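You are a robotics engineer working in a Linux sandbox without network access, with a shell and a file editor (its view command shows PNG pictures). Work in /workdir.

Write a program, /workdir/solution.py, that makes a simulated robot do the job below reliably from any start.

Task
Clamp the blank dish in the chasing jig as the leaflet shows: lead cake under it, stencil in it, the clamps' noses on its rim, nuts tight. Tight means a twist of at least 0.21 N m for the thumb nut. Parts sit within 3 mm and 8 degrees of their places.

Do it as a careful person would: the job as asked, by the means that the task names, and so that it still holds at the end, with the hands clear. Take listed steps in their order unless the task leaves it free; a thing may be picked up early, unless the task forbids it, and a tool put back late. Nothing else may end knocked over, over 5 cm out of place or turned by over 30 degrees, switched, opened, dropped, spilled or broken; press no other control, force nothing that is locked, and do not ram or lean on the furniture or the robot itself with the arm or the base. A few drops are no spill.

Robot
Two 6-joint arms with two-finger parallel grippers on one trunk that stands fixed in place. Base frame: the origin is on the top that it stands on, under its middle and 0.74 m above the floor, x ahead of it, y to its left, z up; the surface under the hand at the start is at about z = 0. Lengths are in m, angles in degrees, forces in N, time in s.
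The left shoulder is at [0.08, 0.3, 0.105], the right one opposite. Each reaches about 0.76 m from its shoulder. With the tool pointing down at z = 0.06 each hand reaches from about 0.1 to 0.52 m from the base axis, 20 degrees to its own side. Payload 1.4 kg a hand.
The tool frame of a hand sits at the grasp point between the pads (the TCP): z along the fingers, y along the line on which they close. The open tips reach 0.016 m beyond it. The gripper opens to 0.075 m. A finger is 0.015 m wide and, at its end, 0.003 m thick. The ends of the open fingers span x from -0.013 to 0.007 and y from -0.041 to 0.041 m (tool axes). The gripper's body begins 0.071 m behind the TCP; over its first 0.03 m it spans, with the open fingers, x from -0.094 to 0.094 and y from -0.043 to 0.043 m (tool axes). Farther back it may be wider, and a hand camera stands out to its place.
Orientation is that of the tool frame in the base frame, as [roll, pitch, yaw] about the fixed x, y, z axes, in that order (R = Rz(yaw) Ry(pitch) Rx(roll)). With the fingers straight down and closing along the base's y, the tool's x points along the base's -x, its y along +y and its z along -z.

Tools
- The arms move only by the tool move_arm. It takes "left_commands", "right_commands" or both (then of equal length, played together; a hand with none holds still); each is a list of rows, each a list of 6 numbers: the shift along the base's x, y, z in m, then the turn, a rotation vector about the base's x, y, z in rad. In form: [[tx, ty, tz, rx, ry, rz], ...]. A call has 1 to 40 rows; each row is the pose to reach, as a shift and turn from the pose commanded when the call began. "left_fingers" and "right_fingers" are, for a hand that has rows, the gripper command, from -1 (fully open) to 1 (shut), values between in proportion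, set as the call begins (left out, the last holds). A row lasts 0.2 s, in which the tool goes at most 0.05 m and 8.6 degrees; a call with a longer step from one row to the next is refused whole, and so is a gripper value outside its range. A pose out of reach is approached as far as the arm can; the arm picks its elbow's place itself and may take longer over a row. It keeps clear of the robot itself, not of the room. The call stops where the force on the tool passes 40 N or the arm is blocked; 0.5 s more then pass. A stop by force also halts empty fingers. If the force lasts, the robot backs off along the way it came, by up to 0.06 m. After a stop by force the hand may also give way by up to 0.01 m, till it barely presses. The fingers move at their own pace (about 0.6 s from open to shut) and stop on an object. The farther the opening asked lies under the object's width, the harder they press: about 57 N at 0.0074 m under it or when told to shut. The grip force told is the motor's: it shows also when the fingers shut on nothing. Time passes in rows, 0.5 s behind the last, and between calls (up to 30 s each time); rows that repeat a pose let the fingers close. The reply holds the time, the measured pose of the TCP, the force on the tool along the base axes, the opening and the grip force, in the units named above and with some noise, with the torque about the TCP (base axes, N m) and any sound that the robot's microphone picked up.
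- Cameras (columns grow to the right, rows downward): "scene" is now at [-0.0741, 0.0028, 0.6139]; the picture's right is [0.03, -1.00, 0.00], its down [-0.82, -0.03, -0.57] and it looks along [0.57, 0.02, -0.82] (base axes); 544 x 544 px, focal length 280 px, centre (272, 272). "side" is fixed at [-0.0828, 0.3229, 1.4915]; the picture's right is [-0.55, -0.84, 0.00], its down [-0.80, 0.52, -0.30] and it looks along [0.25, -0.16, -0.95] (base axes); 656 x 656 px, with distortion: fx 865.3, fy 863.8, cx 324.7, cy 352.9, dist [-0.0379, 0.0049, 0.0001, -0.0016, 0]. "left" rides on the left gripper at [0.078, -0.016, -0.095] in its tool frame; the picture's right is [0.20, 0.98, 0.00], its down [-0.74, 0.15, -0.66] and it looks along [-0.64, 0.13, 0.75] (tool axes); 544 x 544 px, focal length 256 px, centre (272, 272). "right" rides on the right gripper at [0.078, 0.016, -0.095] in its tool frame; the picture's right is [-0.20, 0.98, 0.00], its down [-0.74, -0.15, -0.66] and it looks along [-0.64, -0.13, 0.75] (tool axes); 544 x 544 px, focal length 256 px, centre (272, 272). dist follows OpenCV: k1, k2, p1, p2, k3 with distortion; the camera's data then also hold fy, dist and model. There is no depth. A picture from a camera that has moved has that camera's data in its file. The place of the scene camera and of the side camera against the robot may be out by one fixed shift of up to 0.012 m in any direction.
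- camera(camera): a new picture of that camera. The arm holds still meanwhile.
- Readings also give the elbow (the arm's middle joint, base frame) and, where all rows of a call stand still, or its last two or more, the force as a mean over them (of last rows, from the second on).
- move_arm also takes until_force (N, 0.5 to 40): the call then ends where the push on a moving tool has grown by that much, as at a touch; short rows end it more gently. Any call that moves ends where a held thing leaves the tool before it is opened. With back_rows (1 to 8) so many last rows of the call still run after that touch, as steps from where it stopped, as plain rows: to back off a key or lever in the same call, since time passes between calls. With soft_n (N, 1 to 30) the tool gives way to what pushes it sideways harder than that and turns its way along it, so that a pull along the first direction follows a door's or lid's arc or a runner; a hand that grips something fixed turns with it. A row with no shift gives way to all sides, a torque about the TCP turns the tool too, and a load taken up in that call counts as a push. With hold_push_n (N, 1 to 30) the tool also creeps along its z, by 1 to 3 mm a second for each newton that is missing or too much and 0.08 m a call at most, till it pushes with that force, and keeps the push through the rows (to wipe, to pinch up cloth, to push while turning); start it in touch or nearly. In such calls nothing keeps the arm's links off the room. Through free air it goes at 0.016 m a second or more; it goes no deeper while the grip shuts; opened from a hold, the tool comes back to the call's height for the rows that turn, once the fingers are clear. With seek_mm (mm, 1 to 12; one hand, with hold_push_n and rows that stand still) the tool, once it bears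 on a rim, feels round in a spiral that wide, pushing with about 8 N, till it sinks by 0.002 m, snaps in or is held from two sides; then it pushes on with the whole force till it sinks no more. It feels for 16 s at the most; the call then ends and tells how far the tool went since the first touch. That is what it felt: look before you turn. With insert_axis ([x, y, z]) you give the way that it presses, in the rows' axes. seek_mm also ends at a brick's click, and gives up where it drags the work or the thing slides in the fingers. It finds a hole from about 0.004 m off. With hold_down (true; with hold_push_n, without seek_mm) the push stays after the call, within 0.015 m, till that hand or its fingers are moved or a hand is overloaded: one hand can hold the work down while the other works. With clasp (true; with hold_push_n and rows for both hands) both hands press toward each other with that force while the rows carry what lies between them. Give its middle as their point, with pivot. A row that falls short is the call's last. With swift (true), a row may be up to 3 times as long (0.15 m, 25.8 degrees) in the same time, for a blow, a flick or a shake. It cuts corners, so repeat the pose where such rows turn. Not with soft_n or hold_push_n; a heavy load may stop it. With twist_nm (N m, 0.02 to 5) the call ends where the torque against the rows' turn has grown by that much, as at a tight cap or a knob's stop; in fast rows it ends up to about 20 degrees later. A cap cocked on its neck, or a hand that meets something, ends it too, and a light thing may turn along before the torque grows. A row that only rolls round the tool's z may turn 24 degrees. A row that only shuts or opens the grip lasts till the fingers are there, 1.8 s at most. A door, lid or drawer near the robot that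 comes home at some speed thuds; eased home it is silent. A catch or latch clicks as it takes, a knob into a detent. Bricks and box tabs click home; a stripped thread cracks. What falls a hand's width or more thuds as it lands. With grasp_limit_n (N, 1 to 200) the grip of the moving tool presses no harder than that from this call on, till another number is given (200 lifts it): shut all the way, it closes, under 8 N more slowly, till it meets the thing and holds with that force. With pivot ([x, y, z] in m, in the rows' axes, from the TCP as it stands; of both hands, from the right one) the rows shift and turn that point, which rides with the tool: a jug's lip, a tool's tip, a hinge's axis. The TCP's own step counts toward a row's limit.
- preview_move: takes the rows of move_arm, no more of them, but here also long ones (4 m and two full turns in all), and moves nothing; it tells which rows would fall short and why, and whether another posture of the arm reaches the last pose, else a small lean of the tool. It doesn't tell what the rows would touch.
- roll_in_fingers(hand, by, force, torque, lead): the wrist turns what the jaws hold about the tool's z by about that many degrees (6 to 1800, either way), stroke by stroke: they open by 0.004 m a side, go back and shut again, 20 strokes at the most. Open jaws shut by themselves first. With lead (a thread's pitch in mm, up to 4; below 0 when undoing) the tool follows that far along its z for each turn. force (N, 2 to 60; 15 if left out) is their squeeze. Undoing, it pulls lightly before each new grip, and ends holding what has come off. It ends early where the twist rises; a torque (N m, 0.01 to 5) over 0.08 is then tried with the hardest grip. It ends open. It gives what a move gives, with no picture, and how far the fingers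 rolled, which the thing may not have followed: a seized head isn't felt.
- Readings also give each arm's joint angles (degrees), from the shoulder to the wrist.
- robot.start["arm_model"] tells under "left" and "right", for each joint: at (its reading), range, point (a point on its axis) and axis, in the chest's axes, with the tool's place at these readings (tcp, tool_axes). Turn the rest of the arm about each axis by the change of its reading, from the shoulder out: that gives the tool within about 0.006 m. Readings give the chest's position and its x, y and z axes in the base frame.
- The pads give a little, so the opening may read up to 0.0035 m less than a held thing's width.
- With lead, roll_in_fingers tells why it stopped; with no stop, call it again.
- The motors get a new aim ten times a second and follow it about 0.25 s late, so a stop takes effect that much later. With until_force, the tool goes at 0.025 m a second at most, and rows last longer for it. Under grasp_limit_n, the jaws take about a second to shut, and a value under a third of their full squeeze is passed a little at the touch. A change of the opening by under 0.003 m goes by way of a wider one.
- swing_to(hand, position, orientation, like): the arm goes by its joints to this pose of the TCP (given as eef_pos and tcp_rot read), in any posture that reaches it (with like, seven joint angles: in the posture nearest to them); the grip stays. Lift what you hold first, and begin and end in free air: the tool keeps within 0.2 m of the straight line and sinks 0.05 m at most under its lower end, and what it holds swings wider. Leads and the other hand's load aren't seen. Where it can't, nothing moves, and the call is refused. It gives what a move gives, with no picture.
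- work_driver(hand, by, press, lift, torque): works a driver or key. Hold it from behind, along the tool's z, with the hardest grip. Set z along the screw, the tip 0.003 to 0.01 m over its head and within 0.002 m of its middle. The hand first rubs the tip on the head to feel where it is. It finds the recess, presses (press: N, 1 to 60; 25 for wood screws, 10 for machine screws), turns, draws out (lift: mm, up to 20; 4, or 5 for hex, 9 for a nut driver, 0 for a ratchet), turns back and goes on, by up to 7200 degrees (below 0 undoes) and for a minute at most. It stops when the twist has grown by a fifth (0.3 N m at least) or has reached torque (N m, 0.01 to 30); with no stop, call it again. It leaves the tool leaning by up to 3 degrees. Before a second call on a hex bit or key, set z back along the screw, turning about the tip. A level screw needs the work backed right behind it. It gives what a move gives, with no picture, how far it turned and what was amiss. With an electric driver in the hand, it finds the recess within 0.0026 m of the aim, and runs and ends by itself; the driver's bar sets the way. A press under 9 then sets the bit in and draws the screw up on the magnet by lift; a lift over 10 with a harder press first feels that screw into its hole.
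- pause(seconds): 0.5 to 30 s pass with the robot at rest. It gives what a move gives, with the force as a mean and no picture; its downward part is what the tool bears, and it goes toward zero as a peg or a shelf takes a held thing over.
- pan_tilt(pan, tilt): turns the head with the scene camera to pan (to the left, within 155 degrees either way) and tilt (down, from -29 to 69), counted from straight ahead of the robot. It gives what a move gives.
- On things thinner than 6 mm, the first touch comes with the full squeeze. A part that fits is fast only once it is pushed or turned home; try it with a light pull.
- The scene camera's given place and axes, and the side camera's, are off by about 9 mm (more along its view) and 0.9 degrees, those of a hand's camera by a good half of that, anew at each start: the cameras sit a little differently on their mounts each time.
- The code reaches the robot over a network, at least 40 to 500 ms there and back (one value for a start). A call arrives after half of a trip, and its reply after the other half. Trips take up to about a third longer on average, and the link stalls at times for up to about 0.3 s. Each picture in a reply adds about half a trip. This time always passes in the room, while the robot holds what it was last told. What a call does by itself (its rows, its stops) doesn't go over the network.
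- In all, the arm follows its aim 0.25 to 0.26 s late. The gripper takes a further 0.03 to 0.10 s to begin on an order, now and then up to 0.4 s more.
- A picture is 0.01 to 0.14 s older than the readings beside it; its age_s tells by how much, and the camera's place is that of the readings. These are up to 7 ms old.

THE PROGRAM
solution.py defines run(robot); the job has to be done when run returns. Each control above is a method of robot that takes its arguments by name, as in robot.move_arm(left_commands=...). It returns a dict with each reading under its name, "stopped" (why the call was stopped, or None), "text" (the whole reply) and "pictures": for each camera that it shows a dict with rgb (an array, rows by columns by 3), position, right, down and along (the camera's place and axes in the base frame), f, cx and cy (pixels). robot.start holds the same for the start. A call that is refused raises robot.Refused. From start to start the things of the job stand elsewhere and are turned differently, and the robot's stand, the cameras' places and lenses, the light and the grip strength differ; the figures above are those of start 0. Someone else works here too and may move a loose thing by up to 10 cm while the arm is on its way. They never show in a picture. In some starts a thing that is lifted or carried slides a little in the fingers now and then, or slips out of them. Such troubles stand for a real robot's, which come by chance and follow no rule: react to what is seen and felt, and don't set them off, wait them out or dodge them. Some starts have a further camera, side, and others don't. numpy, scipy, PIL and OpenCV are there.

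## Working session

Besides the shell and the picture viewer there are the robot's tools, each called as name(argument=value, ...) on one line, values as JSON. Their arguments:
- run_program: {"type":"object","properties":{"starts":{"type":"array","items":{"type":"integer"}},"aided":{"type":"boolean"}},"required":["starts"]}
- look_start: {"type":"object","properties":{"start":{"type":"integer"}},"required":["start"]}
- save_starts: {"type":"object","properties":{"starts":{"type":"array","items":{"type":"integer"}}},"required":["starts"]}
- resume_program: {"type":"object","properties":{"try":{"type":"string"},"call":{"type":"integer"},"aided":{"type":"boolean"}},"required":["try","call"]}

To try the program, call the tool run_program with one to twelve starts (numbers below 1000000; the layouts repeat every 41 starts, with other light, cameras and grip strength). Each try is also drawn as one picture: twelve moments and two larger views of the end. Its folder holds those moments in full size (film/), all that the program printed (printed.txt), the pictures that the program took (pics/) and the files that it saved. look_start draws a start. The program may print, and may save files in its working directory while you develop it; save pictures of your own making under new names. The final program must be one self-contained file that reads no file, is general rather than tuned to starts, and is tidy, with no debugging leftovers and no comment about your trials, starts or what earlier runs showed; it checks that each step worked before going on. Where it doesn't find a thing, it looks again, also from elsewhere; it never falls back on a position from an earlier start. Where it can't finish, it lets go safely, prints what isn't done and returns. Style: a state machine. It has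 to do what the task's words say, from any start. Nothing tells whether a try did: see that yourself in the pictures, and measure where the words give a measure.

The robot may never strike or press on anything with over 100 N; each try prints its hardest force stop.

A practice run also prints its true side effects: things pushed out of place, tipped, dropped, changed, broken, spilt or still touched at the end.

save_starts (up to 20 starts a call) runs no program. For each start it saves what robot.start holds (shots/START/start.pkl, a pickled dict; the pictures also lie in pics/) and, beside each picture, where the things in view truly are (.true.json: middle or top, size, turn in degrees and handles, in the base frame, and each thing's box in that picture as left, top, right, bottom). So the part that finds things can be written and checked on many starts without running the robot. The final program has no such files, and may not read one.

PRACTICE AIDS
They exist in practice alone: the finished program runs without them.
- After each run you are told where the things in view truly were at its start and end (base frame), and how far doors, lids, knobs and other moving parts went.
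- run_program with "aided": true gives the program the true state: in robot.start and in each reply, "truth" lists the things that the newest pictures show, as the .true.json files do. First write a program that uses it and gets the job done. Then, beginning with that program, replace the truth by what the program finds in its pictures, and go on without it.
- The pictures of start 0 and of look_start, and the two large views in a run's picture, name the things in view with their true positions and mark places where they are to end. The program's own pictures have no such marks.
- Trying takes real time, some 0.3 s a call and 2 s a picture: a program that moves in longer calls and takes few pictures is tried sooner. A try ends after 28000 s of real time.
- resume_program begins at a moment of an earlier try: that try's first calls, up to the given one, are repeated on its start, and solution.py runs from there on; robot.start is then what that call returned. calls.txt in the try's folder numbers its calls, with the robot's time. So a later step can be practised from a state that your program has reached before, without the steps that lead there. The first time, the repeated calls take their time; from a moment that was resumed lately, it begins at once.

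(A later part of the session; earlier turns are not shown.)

```bash
cd /workdir && cat src/a_geometry.py src/b_shapes.py src/g_find.py
```

```text
import contextlib
import copy
import itertools
import re
from collections import namedtuple
from functools import lru_cache, partial

import cv2
import numpy as np
from scipy import ndimage
from scipy.optimize import least_squares
from scipy.spatial import ConvexHull
from scipy.spatial.transform import Rotation

MM = 0.001
DEG = np.pi / 180
UP = np.array([0.0, 0.0, 1.0])
RANDOM = np.random.default_rng(0)


class Trouble(Exception):
    """A step did not work out and has to be tried anew."""


# ---------------------------------------------------------------- geometry

def turn_about(axis, angle):
    """The rotation about a base axis, for one angle or an array of them."""
    i, j = (axis + 1) % 3, (axis + 2) % 3
    axes = np.zeros(np.shape(angle) + (3, 3))
    axes[..., axis, axis] = 1
    axes[..., i, i] = axes[..., j, j] = np.cos(angle)
    axes[..., j, i], axes[..., i, j] = np.sin(angle), -np.sin(angle)
    return axes


rx, ry, rz = (partial(turn_about, axis) for axis in range(3))


def unit(v):
    v = np.asarray(v, float)
    return v / np.maximum(np.linalg.norm(v, axis=-1, keepdims=True), 1e-12)


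def frame(position=(0, 0, 0), axes=np.eye(3)):
    pose = np.zeros(np.broadcast_shapes(np.shape(position)[:-1], np.shape(axes)[:-2]) + (4, 4))
    pose[..., :3, 3], pose[..., :3, :3], pose[..., 3, 3] = position, axes, 1
    return pose


def flat(x, y, yaw=0.0, z=0.0):
    return frame((x, y, z), rz(yaw))


def inv(pose):
    return frame(-pose[:3, :3].T @ pose[:3, 3], pose[:3, :3].T)


def apply(pose, points):
    """Points of a body at one pose, or at each of an array of poses."""
    points = np.asarray(points)
    position = pose[..., :3, 3] if min(pose.ndim - 1, points.ndim) == 1 else pose[..., None, :3, 3]
    return points @ np.swapaxes(pose[..., :3, :3], -1, -2) + position


def twist(x):
    return frame(x[:3], cv2.Rodrigues(np.asarray(x[3:6], float))[0])


def turn_of(axes):
    return Rotation.from_matrix(axes).as_rotvec()


def untwist(pose):
    return np.r_[pose[:3, 3], turn_of(pose[:3, :3])]


def shifted(pose, shift):
    return frame(pose[..., :3, 3] + shift, pose[..., :3, :3])


def raised(pose, height):
    return shifted(pose, height * UP)


def between(a, b, share):
    turn = cv2.Rodrigues(share * turn_of(b[:3, :3] @ a[:3, :3].T))[0]
    return frame(a[:3, 3] + share * (b[:3, 3] - a[:3, 3]), turn @ a[:3, :3])


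def yaw_of(pose):
    return np.arctan2(pose[..., 1, 0], pose[..., 0, 0])


def level(pose):
    return frame(pose[:3, 3], rz(yaw_of(pose)))


def apart(a, b):
    """Distance of two poses as seen from above."""
    return np.linalg.norm(a[:2, 3] - b[:2, 3])


def close_to(a, b, distance, angle):
    change = untwist(inv(a) @ b)
    return np.linalg.norm(change[:3]) < distance and np.linalg.norm(change[3:]) < angle


def downward(yaw, lean=0.0):
    """Tool axes with the camera looking towards yaw and the fingers leaning that way."""
    return rz(yaw) @ ry(np.pi - lean)


# ---------------------------------------------------------------- shapes

class Shape:
    """Edge samples of a body, and the convex solids that may hide them.

    A row holds a point, the edge's direction, the normals of the two faces that meet
    there, and whether the edge also shows where it is no outline.
    """

    def __init__(self, rows=(), solids=()):
        self.rows = np.reshape(np.asarray(rows, float), (-1, 13))
        self.solids = list(solids)

    def __add__(self, other):
        return Shape(np.vstack([self.rows, other.rows]), self.solids + other.solids)

    def moved(self, pose):
        axes, rows = pose[:3, :3], self.rows.copy()
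        rows[:, :12] = (rows[:, :12].reshape(-1, 3) @ axes.T).reshape(-1, 12)
        rows[:, :3] += pose[:3, 3]
        normals = [s[:, :3] @ axes.T for s in self.solids]
        return Shape(rows, [np.c_[n, s[:, 3] - n @ pose[:3, 3]] for n, s in zip(normals, self.solids)])

    def seen_from(self, eye):
        rows = self.rows
        sight = eye - rows[:, :3]
        first, second = (rows[:, 6:9] * sight).sum(1) > 0, (rows[:, 9:12] * sight).sum(1) > 0
        rows = rows[(first != second) | (first & second & (rows[:, 12] > 0))]
        return rows[~hidden(rows[:, :3], eye, self.solids)]


def hidden(points, eye, solids, swell=-0.2 * MM):
    """Tells for each point whether one of the solids lies between it and the eye."""
    out = np.zeros(len(points), bool)
    length = np.linalg.norm(eye - points, axis=1)
    rays = (eye - points) / length[:, None]
    for faces in solids:
        height, rate = points @ faces[:, :3].T + faces[:, 3] - swell, rays @ faces[:, :3].T
        reach = -height / np.where(np.abs(rate) < 1e-9, 1e-9, rate)
        enter = np.where(rate < 0, reach, -np.inf).max(1)
        leave = np.where(rate >= 0, reach, np.inf).min(1)
        out |= (leave > np.maximum(enter, 0) + 0.25 * MM) & (enter < length)
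    return out


def solid(points):
    return np.unique(np.round(ConvexHull(points).equations, 7), axis=0)


def edge(a, b, first, second, count, crease=True):
    a, b = np.asarray(a, float), np.asarray(b, float)
    shares = 0.1 + 0.8 * (np.arange(count) + 0.5) / max(count, 1)
    return [np.r_[a + (b - a) * t, unit(b - a), first, second, crease] for t in shares]


def prism(outline, foot, top, counts, upright, foot_edges=True, bevel=0.1):
    """An upright prism over an anticlockwise outline, bevelled at its top; sizes in mm."""
    corners, foot, top, bevel = np.c_[outline, np.zeros(len(outline))] * MM, foot * MM, top * MM, bevel * MM
    sides = list(zip(corners, np.roll(corners, -1, 0)))
    normals = [unit(np.cross(b - a, UP)) for a, b in sides]
    rows, points = [], []
    for i, ((a, b), normal) in enumerate(zip(sides, normals)):
        inner, outer = top * UP - bevel * normal, (top - bevel) * UP
        rows += edge(a + inner, b + inner, UP, unit(UP + normal), counts[i], False)
        rows += edge(a + outer, b + outer, unit(UP + normal), normal, counts[i])
        rows += edge(a + foot * UP, b + foot * UP, -UP, normal, counts[i] * foot_edges)
        rows += edge(a + foot * UP, a + top * UP, normals[i - 1], normal, upright)
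        inset = bevel * (normal + normals[i - 1]) / (1 + normal @ normals[i - 1])
        points += [a + foot * UP, a + outer, a - inset + top * UP]
    return Shape(rows, [solid(points)])


def box(x0, x1, y0, y1, *rest):
    return prism([[x0, y0], [x1, y0], [x1, y1], [x0, y1]], *rest)


def lathe(profile, count, upright=0, filled=True, creases=True):
    """A body of revolution with a profile of (radius, height) points; sizes in mm."""
    def at(v, a):
        return np.array([v[0] * np.cos(a), v[0] * np.sin(a), v[1]])

    profile = np.array(profile) * MM
    steps = np.diff(profile, axis=0)
    normals = unit(np.c_[steps[:, 1], -steps[:, 0]])
    rows = [np.r_[at(profile[i], a), -np.sin(a), np.cos(a), 0, at(normals[i - 1], a), at(normals[i], a), creases]
            for i in range(1, len(profile) - 1) for a in np.arange(count) * 2 * np.pi / count]
    for i, normal in enumerate(normals):
        if normal[0] > 0.9 and steps[i, 1] > 4 * MM:
            for a in np.arange(0, 360, 10) * DEG:
                rows += edge(at(profile[i], a), at(profile[i + 1], a),
                             at(normal, a - 5 * DEG), at(normal, a + 5 * DEG), upright, False)
    corners = [at(v, a) for v in profile for a in np.arange(0, 360, 18) * DEG]
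    return Shape(rows, [solid(corners)] if filled else [])


def loft(near, far, count, cap=0):
    """The solid between two quadrilaterals, of which only the outline shows."""
    middle = np.vstack([near, far]).mean(0)
    normals, rows = [], []
    for i, j in zip(range(4), (1, 2, 3, 0)):
        normal = unit(np.cross(far[j] - near[i], far[i] - near[j]))
        normals.append(normal * np.sign(normal @ (near[i] + near[j] + far[i] + far[j] - 4 * middle)))
    for i, j in zip(range(4), (1, 2, 3, 0)):
        rows += edge(near[i], far[i], normals[i - 1], normals[i], count, False)
        rows += edge(near[i], near[j], UP, normals[i], cap, False)
    return Shape(rows, [solid(np.vstack([near, far]))])


# Cross-sections of a finger in mm: tool z, its two x and its two distances from the jaw.
FINGER = np.array([[14.33, 5.99, -6.15, 0.0, 2.81], [-12.3, 6.01, -29.03, 0.72, 7.53],
                   [-52.0, 6.27, -65.02, 3.56, 23.91]])
TIP = FINGER[0][0] * MM


def finger_sections(width, side):
    return [np.array([[x * MM, side * (width / 2 + y * MM), z * MM]
                      for x, y in ((front, inner), (front, outer), (back, outer), (back, inner))])
            for z, front, back, inner, outer in FINGER]


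def fingers_shape(width):
    shape = Shape()
    for side in (1, -1):
        tip, knee, root = finger_sections(width, side)
        shape += loft(tip, knee, 16, 4) + loft(knee, root, 16)
    return shape


PLATE_RADIUS, PLATE_TOP, STUD_CIRCLE = 122 * MM, 13.9 * MM, 88.2 * MM


def jig_shape():
    """The jig, with its x axis through the block that faces the leaflet."""
    shape = lathe([[0, 0], [122, 0], [122, 13.9], [0, 13.9]], 120)
    shape += lathe([[33.5, 13.9], [33.5, 19.3], [29.8, 19.3], [29.8, 13.9]], 40, filled=False)
    post = box(78.9, 116, -16.4, 16.4, 13.9, 50.6, [8] * 4, 8, False)
    post += box(102.4, 116, -10.7, 10.7, 50.6, 55.9, [5] * 4, 0, False)
    for y in (10.7, -16.9):
        post += box(102.4, 116.2, y, y + 6.2, 50.6, 62.9, [4, 1, 4, 1], 3, False)
    post += lathe([[2.9, 50.6], [2.9, 85], [1.9, 86], [0, 86]], 14, 10, creases=False).moved(flat(STUD_CIRCLE, 0))
    lug = box(117, 140.2, -11.8, 11.8, 0, 6.2, [4, 5, 4, 0], 0)
    for piece, turns in ((post, (0, 120, 240)), (lug, (90, 270))):
        for turn in turns:
            shape += piece.moved(flat(0, 0, turn * DEG))
    return shape


def leaflet_shape():
    """The outline of the leaflet's board, which leans back along x."""
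    corners = np.array([[-96.5, 210, 0], [-96.5, -210, 0], [50, -210, 265], [50, 210, 265]]) * MM
    face = unit(np.cross(corners[1] - corners[0], corners[2] - corners[1]))
    return Shape([row for a, b in zip(corners, np.roll(corners, -1, 0)) for row in edge(a, b, face, -face, 30)])


def bore(radius, top, count=20):
    return lathe([[radius + 1, top], [radius, top], [radius, top - 2]], count, filled=False)


def rounded(profile, count, upright):
    return lathe(profile, count, upright, creases=False)


def on_side(shape, radius, height, width):
    """A bored part as it lies when tipped, with its bore along y; sizes in mm."""
    shape = shape + bore(radius, height).moved(frame(height * MM * UP, rx(np.pi)))
    return shape.moved(frame(np.array([0, height, width]) * MM / 2, rx(np.pi / 2)))


def wall(section, pieces=18):
    """The convex pieces of a ring with the given cross-section in mm."""
    step = 2 * np.pi / pieces
    points = np.array([(radius, 0, height) for radius, height in section]) * MM
    return [solid(np.vstack([points @ rz(k * step), points @ rz((k + 1) * step)])) for k in range(pieces)]


JIG, LEAFLET = jig_shape(), leaflet_shape()
SHAPES = {
    'cake': rounded([[0, 0], [27, 0], [28, 1], [28, 13], [27, 14], [0, 14]], 72, 3),
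    'dish': rounded([[0, 1], [62, 3], [66, 8], [70, 30], [69.5, 30.8], [0, 30.8]], 90, 4)
    + lathe([[68, 30.8], [67.2, 30.8], [64, 8]], 90, filled=False, creases=False),
    'stencil': rounded([[0, 0.6], [60.6, 0.6], [60.6, 2.8], [0, 2.8]], 90, 0)
    + rounded([[0, 2.8], [8.3, 2.8], [9.6, 27], [10.6, 29.5], [10.6, 35], [9.8, 36], [0, 36]], 24, 6),
    'clamp': prism([[24.5, -4.1], [24.5, 4.1], [12.3, 10], [-26.15, 10], [-26.15, -10], [12.3, -10]],
                   -0.25, 12.3, [4, 6, 14, 8, 14, 6], 3, bevel=0.8) + bore(5.2, 12.3),
    'nut': rounded([[0, 0], [12.4, 0], [13.9, 1.5], [13.9, 14], [12.65, 15.25], [0, 15.25]], 48, 4) + bore(4.1, 15.25),
}
# Seen from straight above, a nut shows mostly its gleaming top.
NUT_TOP = rounded([[0, 15], [12.9, 15], [12.9, 15.25], [0, 15.25]], 48, 0) + bore(4.1, 15.25)
TIPPED = {'clamp': on_side(SHAPES['clamp'], 5.2, 12.3, 20), 'nut': on_side(SHAPES['nut'], 4.1, 15.25, 27.6)}
# What of each part hides other things: the dish is hollow.
SCREENS = {**SHAPES, 'dish': Shape(solids=rounded([[0, 1], [62, 3], [64, 6.5], [0, 6.5]], 0, 0).solids
                                   + wall([(63, 3), (66.5, 8), (70.5, 30.8), (67.7, 30.8), (64.5, 8)]))}


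# ---------------------------------------------------------------- finding things

GRID = 2.5 * MM
GRID_X, GRID_Y = np.arange(-0.35, 0.9, GRID), np.arange(-0.95, 0.95, GRID)
CELLS = np.stack(np.broadcast_arrays(GRID_X[:, None], GRID_Y, 0.0), -1)
RADII = {'cake': 28 * MM, 'dish': 70 * MM, 'stencil': 60 * MM, 'clamp': 26 * MM, 'nut': 14 * MM}
HEIGHTS = {'cake': 14 * MM, 'dish': 31 * MM, 'stencil': 36 * MM, 'clamp': 12 * MM, 'nut': 15 * MM}
# A part's patch of colour: its radius, the gap to the bench around it, its height, and the least quality of a fit.
LOOKS = {'dish': (70 * MM, 15 * MM, 22 * MM, 0.6), 'stencil': (60 * MM, 10 * MM, 3 * MM, 0.75),
         'cake': (28 * MM, 5 * MM, 10 * MM, 0.82), 'nut': (14 * MM, 6 * MM, 10 * MM, 0.78),
         'clamp': (17 * MM, 13 * MM, 11 * MM, 0.62)}
Tones = namedtuple('Tones', 'blue red light known')


def overhead(view, height, within=True):
    """The picture laid on a level plane, as tones against those of the table around."""
    pixels = view.project(CELLS + height * UP)
    known = view.clear(pixels) & within
    red, green, blue = np.moveaxis(np.log(np.maximum(view.sample(pixels), 0) + 4), 2, 0)
    tones = []
    for tone in (blue - (red + green) / 2, red - green, (red + green + blue) / 3):
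        tone = np.where(known, tone - np.median(tone[known] if known.any() else tone), 0)
        coarse = np.clip(tone[::4, ::4] * 100 + 128, 0, 255).astype(np.uint8)
        usual = cv2.resize(cv2.medianBlur(coarse, 41), tone.shape[::-1]) / 100 - 1.28
        tones.append(tone - usual)
    return Tones(*tones, known)


def ramp(value, low, high):
    return np.clip((value - low) / (high - low), 0, 1)


def disc_sum(image, radius):
    disc = cv2.getStructuringElement(cv2.MORPH_ELLIPSE, (2 * round(radius / GRID) + 1,) * 2).astype(np.float32)
    return cv2.filter2D(image.astype(np.float32), -1, disc, borderType=cv2.BORDER_CONSTANT), disc.sum()


def patches(like, known, radius, gap, least, rim=12 * MM, most=8):
    """Places where a disc of that radius has the wanted colour and its surroundings have not."""
    (inner, area), (seen, _) = disc_sum(like * known, radius), disc_sum(known, radius)
    sums = [disc_sum(image, radius + gap + rim)[0] - disc_sum(image, radius + gap)[0] for image in (like * known, known)]
    score = inner / np.maximum(seen, 0.6 * area) - sums[0] / np.maximum(sums[1], 1)
    peaks = (score == ndimage.maximum_filter(score, round(2 * (radius + gap) / GRID))) & (score > least) & (sums[1] > 10)
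    return [(GRID_X[i], GRID_Y[j]) for i, j in sorted(zip(*np.nonzero(peaks)), key=lambda p: -score[p])[:most]]


def find_jig(view):
    """The jig is a dark bluish disc."""
    tones = overhead(view, PLATE_TOP)
    like = ramp(tones.blue, 0.1, 0.24) * ramp(-tones.light, 0.1, 0.35)
    spread = (20 * MM, 20 * MM, 4 * MM, 0.5 * DEG, 0.5 * DEG, 6 * DEG)
    return best_of(view.search(JIG, [flat(*place, turn * DEG) for turn in range(-80, 40, 6)], 12, spread, 1, 6)
                   for place in patches(like, tones.known, PLATE_RADIUS, 0, 0.15, most=3))


def find_leaflet(view, jig):
    """The leaflet stands behind the jig and faces it."""
    poses = [jig @ flat(x, y, turn * DEG) for x in (0.23, 0.29, 0.35) for y in (-0.12, -0.04, 0.04, 0.12)
             for turn in range(-24, 25, 4)]
    return view.search(LEAFLET, poses, 18, (50 * MM, 50 * MM, 5 * MM, 0.7 * DEG, 0.7 * DEG, 6 * DEG), 1, 12)


def spread_of(kind, side, height, tilt, turn):
    return side, side, height, tilt, tilt, turn if kind == 'clamp' else 1e-4


def on_bench(jig, points):
    x, y, _ = np.moveaxis(apply(inv(jig), points), -1, 0)
    return (np.abs(x) < 0.40) & (y > -0.71) & (y < 0.54)


def likeness(kind, tones):
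    """How well each cell has the colour of that kind of part."""
    blue, red, light, known = tones
    if kind in ('dish', 'nut'):
        return ramp(-blue, 0.2, 0.45) * (red < 0.42)
    if kind == 'stencil':
        return ramp(red, 0.25, 0.5)
    if kind == 'cake':
        return ramp(blue, 0.08, 0.18) * (light > -0.5)
    return np.maximum(ramp(blue, 0.03, 0.1), ramp(np.abs(light), 0.12, 0.3) * (blue > -0.1)) * (light > -0.6)


def find_tipped(view, kind, place, reach):
    """The best fit of a part that lies on its side, if it is a good one."""
    poses = [flat(*place, turn * DEG) for turn in range(0, 360 if kind == 'clamp' else 180, 10)]
    spread = (reach, reach, 1 * MM, 0.7 * DEG, 0.7 * DEG, 15 * DEG)
    fit = view.search(TIPPED[kind], poses, view.span(poses[0], reach), spread, keep=8)
    return fit if fit.quality > (0.48 if kind == 'clamp' else 0.62) else NO_FIT


def find_parts(view, jig, upset):
    """The parts that a picture shows on the bench, as pairs of kind and fit; upset kinds may be tipped."""
    eye, found = view.pose[:3, 3], []
    within = on_bench(jig, CELLS) & (np.linalg.norm((CELLS - eye)[..., :2], axis=2) < 2.4 * eye[2])
    for kind, (radius, gap, height, least) in LOOKS.items():
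        tones = overhead(view, height, within)
        like = likeness(kind, tones)
        places = patches(like, tones.known, radius, gap, 0.2)
        if kind == 'clamp':
            places = patches(-tones.light, tones.known & (tones.blue > -0.2), 3 * MM, 3 * MM, 0.15, 3 * MM, 5) + places
        for place in places:
            if not view.clear(view.project(np.array([*place, height]))):
                continue
            turns = range(0, 360, 15) if kind == 'clamp' else [0]
            span = view.span(flat(*place), 6 * MM + 0.25 * radius)
            fit = view.search(SHAPES[kind], [flat(*place, turn * DEG) for turn in turns], span,
                              spread_of(kind, 15 * MM, 1 * MM, 0.5 * DEG, 15 * DEG))
            if kind in upset:
                fit = best_of([fit, find_tipped(view, kind, place, 15 * MM)])
            inside = np.linalg.norm(CELLS[..., :2] - fit.pose[:2, 3], axis=2) < 0.8 * radius
            eased = least * (1 - 0.25 * ramp(view.span(fit.pose, radius), 22, 42))
            if fit.quality > eased and fit.share > 0.3 and (like * tones.known)[inside].mean() > 0.25:
                found.append((kind, fit))
                view = view.without([outline_of(block) for block in part_blocks(kind, fit.pose)])
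    return found
```

```bash
cd /workdir && cat src/c_vision.py src/f_space.py; sed -n 268,322p src/j_job.py
```

```text
# ---------------------------------------------------------------- pictures

Fit = namedtuple('Fit', 'pose quality count share weight')
NO_FIT = Fit(np.eye(4), 0.0, 0, 0.0, np.zeros((6, 6)))
FACINGS = 8


class View:
    """A picture with the pose of its camera, and what is known to stand in front of things."""

    def __init__(self, picture, pose=None):
        self.rgb = np.asarray(picture['rgb'])
        self.image = cv2.GaussianBlur(self.rgb.astype(np.float32), (0, 0), 0.6)
        self.focal = picture['f']
        self.centre = np.array([picture['cx'], picture['cy']]) - 0.5
        self.pose = camera_pose(picture) if pose is None else pose
        self.blocked = np.zeros(self.rgb.shape[:2], bool)
        self.screens, self.fingers, self.responses = [], [], {}
        self.joints = self.tool = None

    def pixels(self, points):
        """Projects points given in the camera's frame."""
        return points[..., :2] / np.maximum(points[..., 2:], 1e-3) * self.focal + self.centre

    def project(self, points):
        return self.pixels(apply(inv(self.pose), points))

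    def clear(self, pixels):
        size = np.array(self.blocked.shape[::-1])
        column, row = np.moveaxis(np.clip(np.round(pixels), 0, size - 1).astype(int), -1, 0)
        return ((pixels > 3) & (pixels < size - 4)).all(-1) & ~self.blocked[row, column]

    def without(self, bodies):
        """This view with the pictures of convex bodies, given by their corners, left out."""
        view, mask = copy.copy(self), self.blocked.astype(np.uint8)
        for corners in bodies + self.fingers:
            points = apply(inv(self.pose), corners)
            if np.any(points[:, 2] > 10 * MM):
                points[:, 2] = np.maximum(points[:, 2], 10 * MM)
                outline = cv2.convexHull(np.clip(self.pixels(points), -9000, 9000).astype(np.int32))
                cv2.fillConvexPoly(mask, outline, 1)
                cv2.polylines(mask, [outline], True, 1, 3)
        view.blocked, view.responses = mask > 0, {}
        return view

    def distance(self, pose):
        return np.linalg.norm(self.pose[:3, 3] - pose[:3, 3])

    def span(self, pose, reach):
        return int(reach * self.focal / self.distance(pose)) + 3

    def edges(self, shape, pose):
        """The edge samples that should show: their points, pixels and normals in the picture."""
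        local = inv(self.pose) @ pose
        rows = shape.seen_from(inv(local)[:3, 3])
        rows = rows[self.clear(self.pixels(apply(local, rows[:, :3])))]
        rows = rows[~hidden(apply(pose, rows[:, :3]), self.pose[:3, 3], self.screens, 1.0 * MM)]
        pixels = self.pixels(apply(local, rows[:, :3]))
        along = unit(self.pixels(apply(local, rows[:, :3] + 1e-4 * rows[:, 3:6])) - pixels)
        return rows[:, :3], pixels, along[:, ::-1] * [1, -1]

    def sample(self, pixels, image=None):
        pixels = pixels.astype(np.float32)
        return cv2.remap(self.image if image is None else image, pixels[..., 0], pixels[..., 1],
                         cv2.INTER_CUBIC, borderMode=cv2.BORDER_REPLICATE)

    def nearest_edges(self, pixels, normals, reach):
        """Distance along each normal to the likeliest edge, and that edge's contrast."""
        steps = np.arange(-reach - 1, reach + 1.01, 0.5)
        lines = pixels[:, None] + steps[None, :, None] * normals[:, None]
        along = (normals[:, ::-1] * [1, -1])[:, None]
        profile = sum(self.sample(lines + offset * along) for offset in (-1.5, 0, 1.5)) / 3
        slope, steps = np.linalg.norm(profile[:, 2:] - profile[:, :-2], axis=2), steps[1:-1]
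        inner = slope[:, 1:-1]
        score = ((inner >= slope[:, :-2]) & (inner > slope[:, 2:])) * np.sqrt(inner)
        score *= np.exp(-0.5 * (steps[1:-1] / (0.8 * reach)) ** 2)
        best, found = score.argmax(1) + 1, score.max(1) > 0
        before, peak, after = (slope[np.arange(len(pixels)), best + k] for k in (-1, 0, 1))
        distance = steps[best] + 0.25 * (before - after) / np.minimum(before - 2 * peak + after, -1e-6)
        return distance * found, peak * found

    def fit(self, shape, pose, spread, reaches=(6, 4, 3, 2, 2), prior=None):
        """Moves a shape until its edges lie on those of the picture.

        spread says how far it may be from the prior pose, along and about its own axes.
        """
        prior, stiffness = pose if prior is None else prior, np.diag(1 / np.array(spread) ** 2)
        for reach in reaches:
            points, pixels, normals = self.edges(shape, pose)
            if len(points) < 10:
                return NO_FIT._replace(pose=pose)
            distance, contrast = self.nearest_edges(pixels, normals, reach)
            goal, trust = (pixels * normals).sum(1) + distance, np.clip(contrast / 16, 0, 1)
            for _ in range(4):
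                local = inv(self.pose) @ pose
                seen = apply(local, points)
                error = goal - (self.pixels(seen) * normals).sum(1)
                rate = np.c_[normals, -(normals * seen[:, :2]).sum(1) / seen[:, 2]]
                rate = rate * self.focal / seen[:, 2:] @ local[:3, :3]
                rate = np.c_[rate, np.cross(points, rate)]
                say = trust / (1 + (error / (0.25 * reach)) ** 2)
                weight = rate.T @ (rate * say[:, None])
                pull = rate.T @ (say * error) - stiffness @ untwist(inv(prior) @ pose)
                pose = pose @ twist(np.linalg.solve(weight + stiffness, pull))
        share = len(points) / max(len(shape.seen_from((inv(pose) @ self.pose)[:3, 3])), 1)
        close = np.abs(error) < max(0.8, 0.45 * MM * self.focal / self.distance(pose))
        return Fit(pose, float((trust * close).mean()), len(points), share, weight)

    def response(self, slack):
        """For each facing, how much an edge of that facing lies within slack of each pixel."""
        if slack not in self.responses:
            maps = edge_maps(self.image) * ~self.blocked
            disc = cv2.getStructuringElement(cv2.MORPH_ELLIPSE, (2 * slack + 1,) * 2)
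            self.responses[slack] = np.array([cv2.blur(cv2.dilate(m, disc), (3, 3)) for m in maps])
        return self.responses[slack]

    def search(self, shape, poses, span, spread, slack=1, keep=4):
        """Slides the shape up to span pixels around each of the poses and fits the best matches."""
        maps = np.pad(self.response(slack), ((0, 0), (span, span), (span, span)))
        stride, found = max(slack, 1), []
        for pose in poses:
            points, pixels, normals = self.edges(shape, pose)
            if len(points) < 10:
                continue
            thin = slice(None, None, len(points) // 200 + 1)
            score = np.mean([maps[k, v:v + 2 * span + 1:stride, u:u + 2 * span + 1:stride] for (u, v), k
                             in zip(np.round(pixels[thin]).astype(int), facing_of(normals[thin]))], axis=0)
            for row, column in zip(*np.nonzero(score == ndimage.maximum_filter(score, 7))):
                found.append((score[row, column], pose, points.mean(0), np.array([column, row]) * stride - span))
        fits = []
        for _, pose, middle, slide in sorted(found, key=lambda f: -f[0])[:keep]:
            start = self.slid(pose, middle, slide, spread)
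            fits.append(self.fit(shape, start, spread, (3 * slack + 2, 2 * slack + 2, 3, 2, 2), prior=pose))
        return best_of(fits + [NO_FIT._replace(pose=poses[0])])

    def hunt(self, shape, pose, span, spread, enough):
        """Searches from random poses within the spread, and again around the best match, till it is good."""
        best = self.search(shape, [pose], span, spread, 1 + (span > 20))
        for scale in (0.8, 0.5, 0.8, 0.3):
            if best.quality < enough:
                around = pose if scale > 0.6 else best.pose
                seeds = [around @ twist(x) for x in RANDOM.normal(size=(40, 6)) * spread * scale]
                best = best_of([best, self.search(shape, seeds, span, spread, 1 + (span * scale > 20), 8)])
        return best

    def slid(self, pose, point, slide, spread):
        """The likeliest pose in which the given point of a body shows so many pixels away."""
        goal, variance = self.project(apply(pose, point)) + slide, np.array(spread) ** 2
        for _ in range(3):
            here = self.project(apply(pose, point))
            rate = np.array([self.project(apply(pose @ twist(step), point)) - here
                             for step in 1e-5 * np.eye(6)]).T / 1e-5
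            pose = pose @ twist(variance * (rate.T @ np.linalg.solve(rate * variance @ rate.T + 0.1 * np.eye(2),
                                                                     goal - here)))
        return pose


def best_of(fits):
    return max(fits, key=lambda fit: fit.quality * min(fit.share, 0.5), default=NO_FIT)


def camera_pose(picture):
    axes = np.array([picture['right'], picture['down'], picture['along']], float).T
    return frame(picture['position'], Rotation.from_matrix(axes).as_matrix())


def facing_of(normals):
    return np.round(np.arctan2(normals[:, 1], normals[:, 0]) / np.pi * FACINGS).astype(int) % FACINGS


def edge_maps(image, contrast=8.0):
    """Edge strength from 0 to 1, for each direction in which an edge may face."""
    dx, dy = (cv2.Sobel(image, cv2.CV_32F, *order) / 8 for order in ((1, 0), (0, 1)))
    xx, yy, xy = (dx * dx).sum(2), (dy * dy).sum(2), (dx * dy).sum(2)
    strength, facing = np.sqrt(xx + yy), 0.5 * np.arctan2(2 * xy, xx - yy)
    strength = strength ** 2 / (strength ** 2 + contrast ** 2)
    return np.array([strength * np.cos(facing - k * np.pi / FACINGS) ** 8 for k in range(FACINGS)], np.float32)


# ---------------------------------------------------------------- obstacles

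Block = namedtuple('Block', 'pose half ring radius')


def slab(pose, xs, ys, zs):
    """A box between the given limits in mm."""
    low, high = np.array([xs, ys, zs]).T * MM
    return Block(pose @ frame((low + high) / 2), (high - low) / 2, 0.0, 0.0)


def drum(pose, radius, zs, ring=0):
    """An upright cylinder; with ring, a tube of that radius whose wall is twice radius thick."""
    return slab(pose, (0, 0), (0, 0), zs)._replace(ring=ring * MM, radius=radius * MM)


def outline_of(block):
    corners = np.array(list(itertools.product((-1, 1), repeat=3))) * block.half
    circle = rz(np.arange(0, 360, 30) * DEG)[:, :, 0] * (block.ring + block.radius)
    return apply(block.pose, (corners[:, None] + circle).reshape(-1, 3))


def gaps(blocks, points):
    """The distance from each point to the nearest of the blocks."""
    into = np.array([inv(block.pose)[:3] for block in blocks], np.float32)
    sizes = np.array([[*block.half, block.ring, block.radius] for block in blocks], np.float32)
    local = points.astype(np.float32) @ into[:, :, :3].reshape(-1, 3).T + into[:, :, 3].ravel()
    beyond = np.abs(local.reshape(*points.shape[:-1], -1, 3)) - sizes[:, :3]
    side = np.sqrt(np.maximum(beyond[..., 0], 0) ** 2 + np.maximum(beyond[..., 1], 0) ** 2)
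    side, height = np.abs(side - sizes[:, 3]) - sizes[:, 4], beyond[..., 2]
    return np.where((side > 0) & (height > 0), np.sqrt(side ** 2 + height ** 2), np.maximum(side, height)).min(-1)


def base_blocks(name):
    base = flat(*base_of(name)[:2])
    return [slab(base, (-37, 37), (-101, 101), (0, 20)), drum(base, 42, (0, 70)), drum(base, 56, (70, 145))]


def jig_blocks(jig):
    blocks = [drum(jig, 122, (0, 16)), slab(jig, (-12, 12), (-141, 141), (0, 10))]
    for turn in (0, 120, 240):
        post = jig @ flat(0, 0, turn * DEG)
        blocks += [slab(post, (79, 116), (-17, 17), (0, 51)), slab(post, (102, 116.5), (-17, 17), (51, 63)),
                   drum(post @ flat(STUD_CIRCLE, 0), 3, (51, 86))]
    return blocks


def leaflet_blocks(leaflet):
    board = leaflet @ frame((-96.5 * MM, 0, 0), ry(29 * DEG))
    return [slab(board, (-8, 25), (-222, 222), (0, 312)), slab(leaflet, (-20, 105), (-222, 222), (0, 130))]


def part_blocks(kind, pose):
    return {'cake': [drum(pose, 28, (0, 14))],
            'dish': [drum(pose, 3, (0, 31), ring=67), drum(pose, 64, (0, 8))],
            'stencil': [drum(pose, 60.5, (0, 2)), drum(pose, 11, (0, 36))],
            'clamp': [slab(pose, (-26, 25), (-10, 10), (0, 12))],
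            'nut': [drum(pose, 14, (0, 15))]}[kind]


def arm_blocks(name, q):
    shoulder, elbow, forearm, _, tool = link_frames(name, q)
    return [drum(shoulder, 38, (-30, 220)), drum(elbow @ frame(axes=rx(90 * DEG)), 50, (-48, 48)),
            slab(elbow, (-100, -22), (-45, 45), (-30, 285)), slab(forearm, (-92, 38), (-38, 38), (0, 112)),
            drum(tool @ frame((-44 * MM, 0, 0)), 42, (-180, -100)), slab(tool, (-96, 8), (-62, 62), (-105, -45)),
            slab(tool, (-60, 8), (-52, 52), (-45, 16)), slab(tool, (8, 100), (-34, 34), (-130, -80))]


MAST = [drum(np.eye(4), 60, (0, 34)), drum(np.eye(4), 48, (34, 85)), drum(frame(axes=ry(-5.5 * DEG)), 28, (85, 520))]
HEAD = drum(frame(axes=ry(-5.5 * DEG)), 110, (520, 700))
BASES = base_blocks('left') + base_blocks('right')
SELF_MARGIN = 12 * MM


class Space:
    """Tells how far an arm, and what it carries, stays from the obstacles and from the table."""

    def __init__(self, arm, blocks, opening, carried=()):
        self.arm, self.blocks = arm, blocks
        self.hand = np.vstack([np.reshape(carried, (-1, 4)), hand_balls(arm.name, round(opening / MM))])

    def clearance(self, joints):
        """The gaps to the nearest obstacle, to the table and to the robot's body, for each row of joints.

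        The robot guards its body by its readings, so that gap is reckoned without the errors.
        """
        if not len(joints):
            return np.zeros((3, 0))
        arm, count = self.arm, len(self.hand)
        centres, radii = arm_balls(arm.name, joints, self.hand)
        shoulder = link_frames(arm.name, joints)[0]
        hand = (centres[:, :count] - shoulder[:, None, :3, 3]) @ shoulder[:, :3, :3]
        hand[..., 2] -= np.clip(hand[..., 2], 0, UPPER_ARM)
        body = [(np.linalg.norm(hand, axis=2) - radii[:count]).min(1) - 36 * MM,
                (gaps(BASES, centres) - radii).min(1) - SELF_MARGIN]
        body += [0.6 * (np.abs(joints - q) @ LEVERS - 35 * MM) for q in arm.barred]
        centres = apply(arm.stand(arm.errors), arm_balls(arm.name, joints + arm.offsets(joints, arm.errors), self.hand)[0])
        return np.array([(gaps(self.blocks, centres) - radii).min(1), (centres[..., 2] - radii).min(1), np.min(body, 0)])

    def room(self, joints):
        """The clearance in transit, where the table may bear parts that were not seen."""
        return (self.clearance(joints) - [[0], [32 * MM], [0]]).min(0)

    def route(self, goal, margin=20 * MM, count=300):
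        """A free way from the arm's joints to the goal, straight or over random waypoints."""
        ends = np.array([self.arm.joints, goal])
        end_places, end_room = self.arm.pose_at(ends)[:, :3, 3], self.room(ends)

        def length(a, b):
            return np.linalg.norm((a - b) * LEVERS, axis=-1)

        def passable(a, b):
            steps = np.linspace(a, b, int(np.abs(b - a) @ LEVERS / (15 * MM)) + 2)
            away = np.linalg.norm(self.arm.pose_at(steps)[:, None, :3, 3] - end_places, axis=2)
            return np.all(self.room(steps) >= np.minimum(margin, (end_room - 2 * MM + 0.15 * away).min(1)))

        def way_to(node, tree):
            nearest = sorted(tree[1:], key=lambda way: length(way[-1], node))[:2]
            return next((way + [node] for way in tree[:1] + nearest if passable(way[-1], node)), None)

        if passable(*ends):
            return [goal]
        nodes = ends[0] + np.clip(RANDOM.uniform(-0.3, 1.3, (count, 1)), 0, 1) * (ends[1] - ends[0])
        nodes += RANDOM.uniform([-30, -55, -25, -35, -20, -40], [30, 0, 40, 15, 20, 40], (count, 6)) \
            * RANDOM.uniform(0.15, 1, (count, 1)) * DEG
        nodes = np.vstack([nodes[usable(nodes)]] + [np.r_[end[0], TUCKED] for end in ends])
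        nodes = nodes[self.room(nodes) >= min(margin, end_room.min() + 5 * MM)]
        trees = [[[end]] for end in ends]
        for node in nodes[np.argsort(length(nodes, ends[0]) + length(nodes, ends[1]))]:
            out, back = ways = [way_to(node, tree) for tree in trees]
            if out and back:
                return out[1:] + back[-2::-1]
            for tree, way in zip(trees, ways):
                tree += [way] if way else []
        if margin > 10 * MM:
            return self.route(goal, 10 * MM, 2 * count)
        raise Trouble(f'the {self.arm.name} arm finds no free way')


            raise Trouble(f'the {kind} does not come to stand over its seat')

        def height():
            return (inv(jig @ seat) @ arm.pose @ self.hold)[2, 3]

        arm.follow([arm.dipped(arm.joints, height() - max(entry - 8 * MM, -3 * MM))], False, stride=3 * MM)
        note(self, 'dipped', show(inv(jig @ seat) @ arm.pose @ self.hold))  #DEV
        if kind in ('clamp', 'nut'):
            arm.glide(raised(tool, max(entry - 16 * MM, -4 * MM)), 4 * MM, free=False)
            note(self, 'lower', show(inv(jig @ seat) @ arm.pose @ self.hold))  #DEV
            if height() > entry - 4.5 * MM:
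                note(self, 'MISSED', part.misses)  #DEV
                part.misses += 1
                arm.glide(raised(poised, 3 * MM), 6 * MM, free=False)
                if part.misses % len(FEELS):
                    return self.insert
                raise Trouble(f'the {kind} does not go onto the stud')
        if kind == 'clamp':
            arm.glide(raised(tool, -4 * MM), 4 * MM, free=False)
            note(self, 'down', show(inv(jig @ seat) @ arm.pose @ self.hold))  #DEV
            for turn in (3, 6):
                if height() > 2 * MM:
                    arm.follow([arm.need(jig @ seat @ flat(0, 0, side * turn * DEG, -5 * MM) @ inv(self.hold))
                                for side in (1, -1, 0)], False, turn=2 * DEG)
        note(self, 'home', show(inv(jig @ seat) @ arm.pose @ self.hold))  #DEV
        self.release(tool)
        part.pose = self.target
        return self.inspect

    def inspect(self):
        """Checks that the part sits in its place, if need be from a second side."""
        world, arm, part, seat = self.world, self.arm, self.part, self.goal()
        leeway = LEEWAYS[part.kind] + min(len(part.failures), 3) * 0.2 * MM
        place = apply(world.jig, seat[:3, 3])
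        for attempt in range(2):
            if attempt or steepness(arm.pose @ arm.mount, place) < 0.6:
                self.face(arm, place, 0.15, 0.22)
            view = arm.look()
            offset, quality = self.measure_seat(view, part, seat, (2.5 * MM, 0.7 * MM, 0.8 * DEG, 4 * DEG))
            askew = part.kind == 'clamp' and abs(yaw_of(offset)) > 6 * DEG
            centred = all(apart(seat @ offset, middle) < leeway for middle in self.places())
            if quality > 0.5 and centred and abs(offset[2, 3]) < 3 * MM and not askew:
                part.pose, part.seat, self.looks = world.jig @ seat @ flat(*offset[:2, 3]), self.step, None
                return self.choose
        offset, quality = self.measure_seat(view, part, seat, (8 * MM, 4 * MM, 4 * DEG, 12 * DEG))
        part.pose = level(world.jig @ seat @ offset)
        if quality < SURE:
            world.forget(part)
            self.looks = self.ways_to_look(part.pose[:3, 3])
        raise Trouble(f'the {part.kind} does not sit in its place')

    def tighten(self):
        """Screws a nut down stroke by stroke until it resists."""
        world, nut = self.world, self.part
        stud = STUDS[nut.seat % 3]
```

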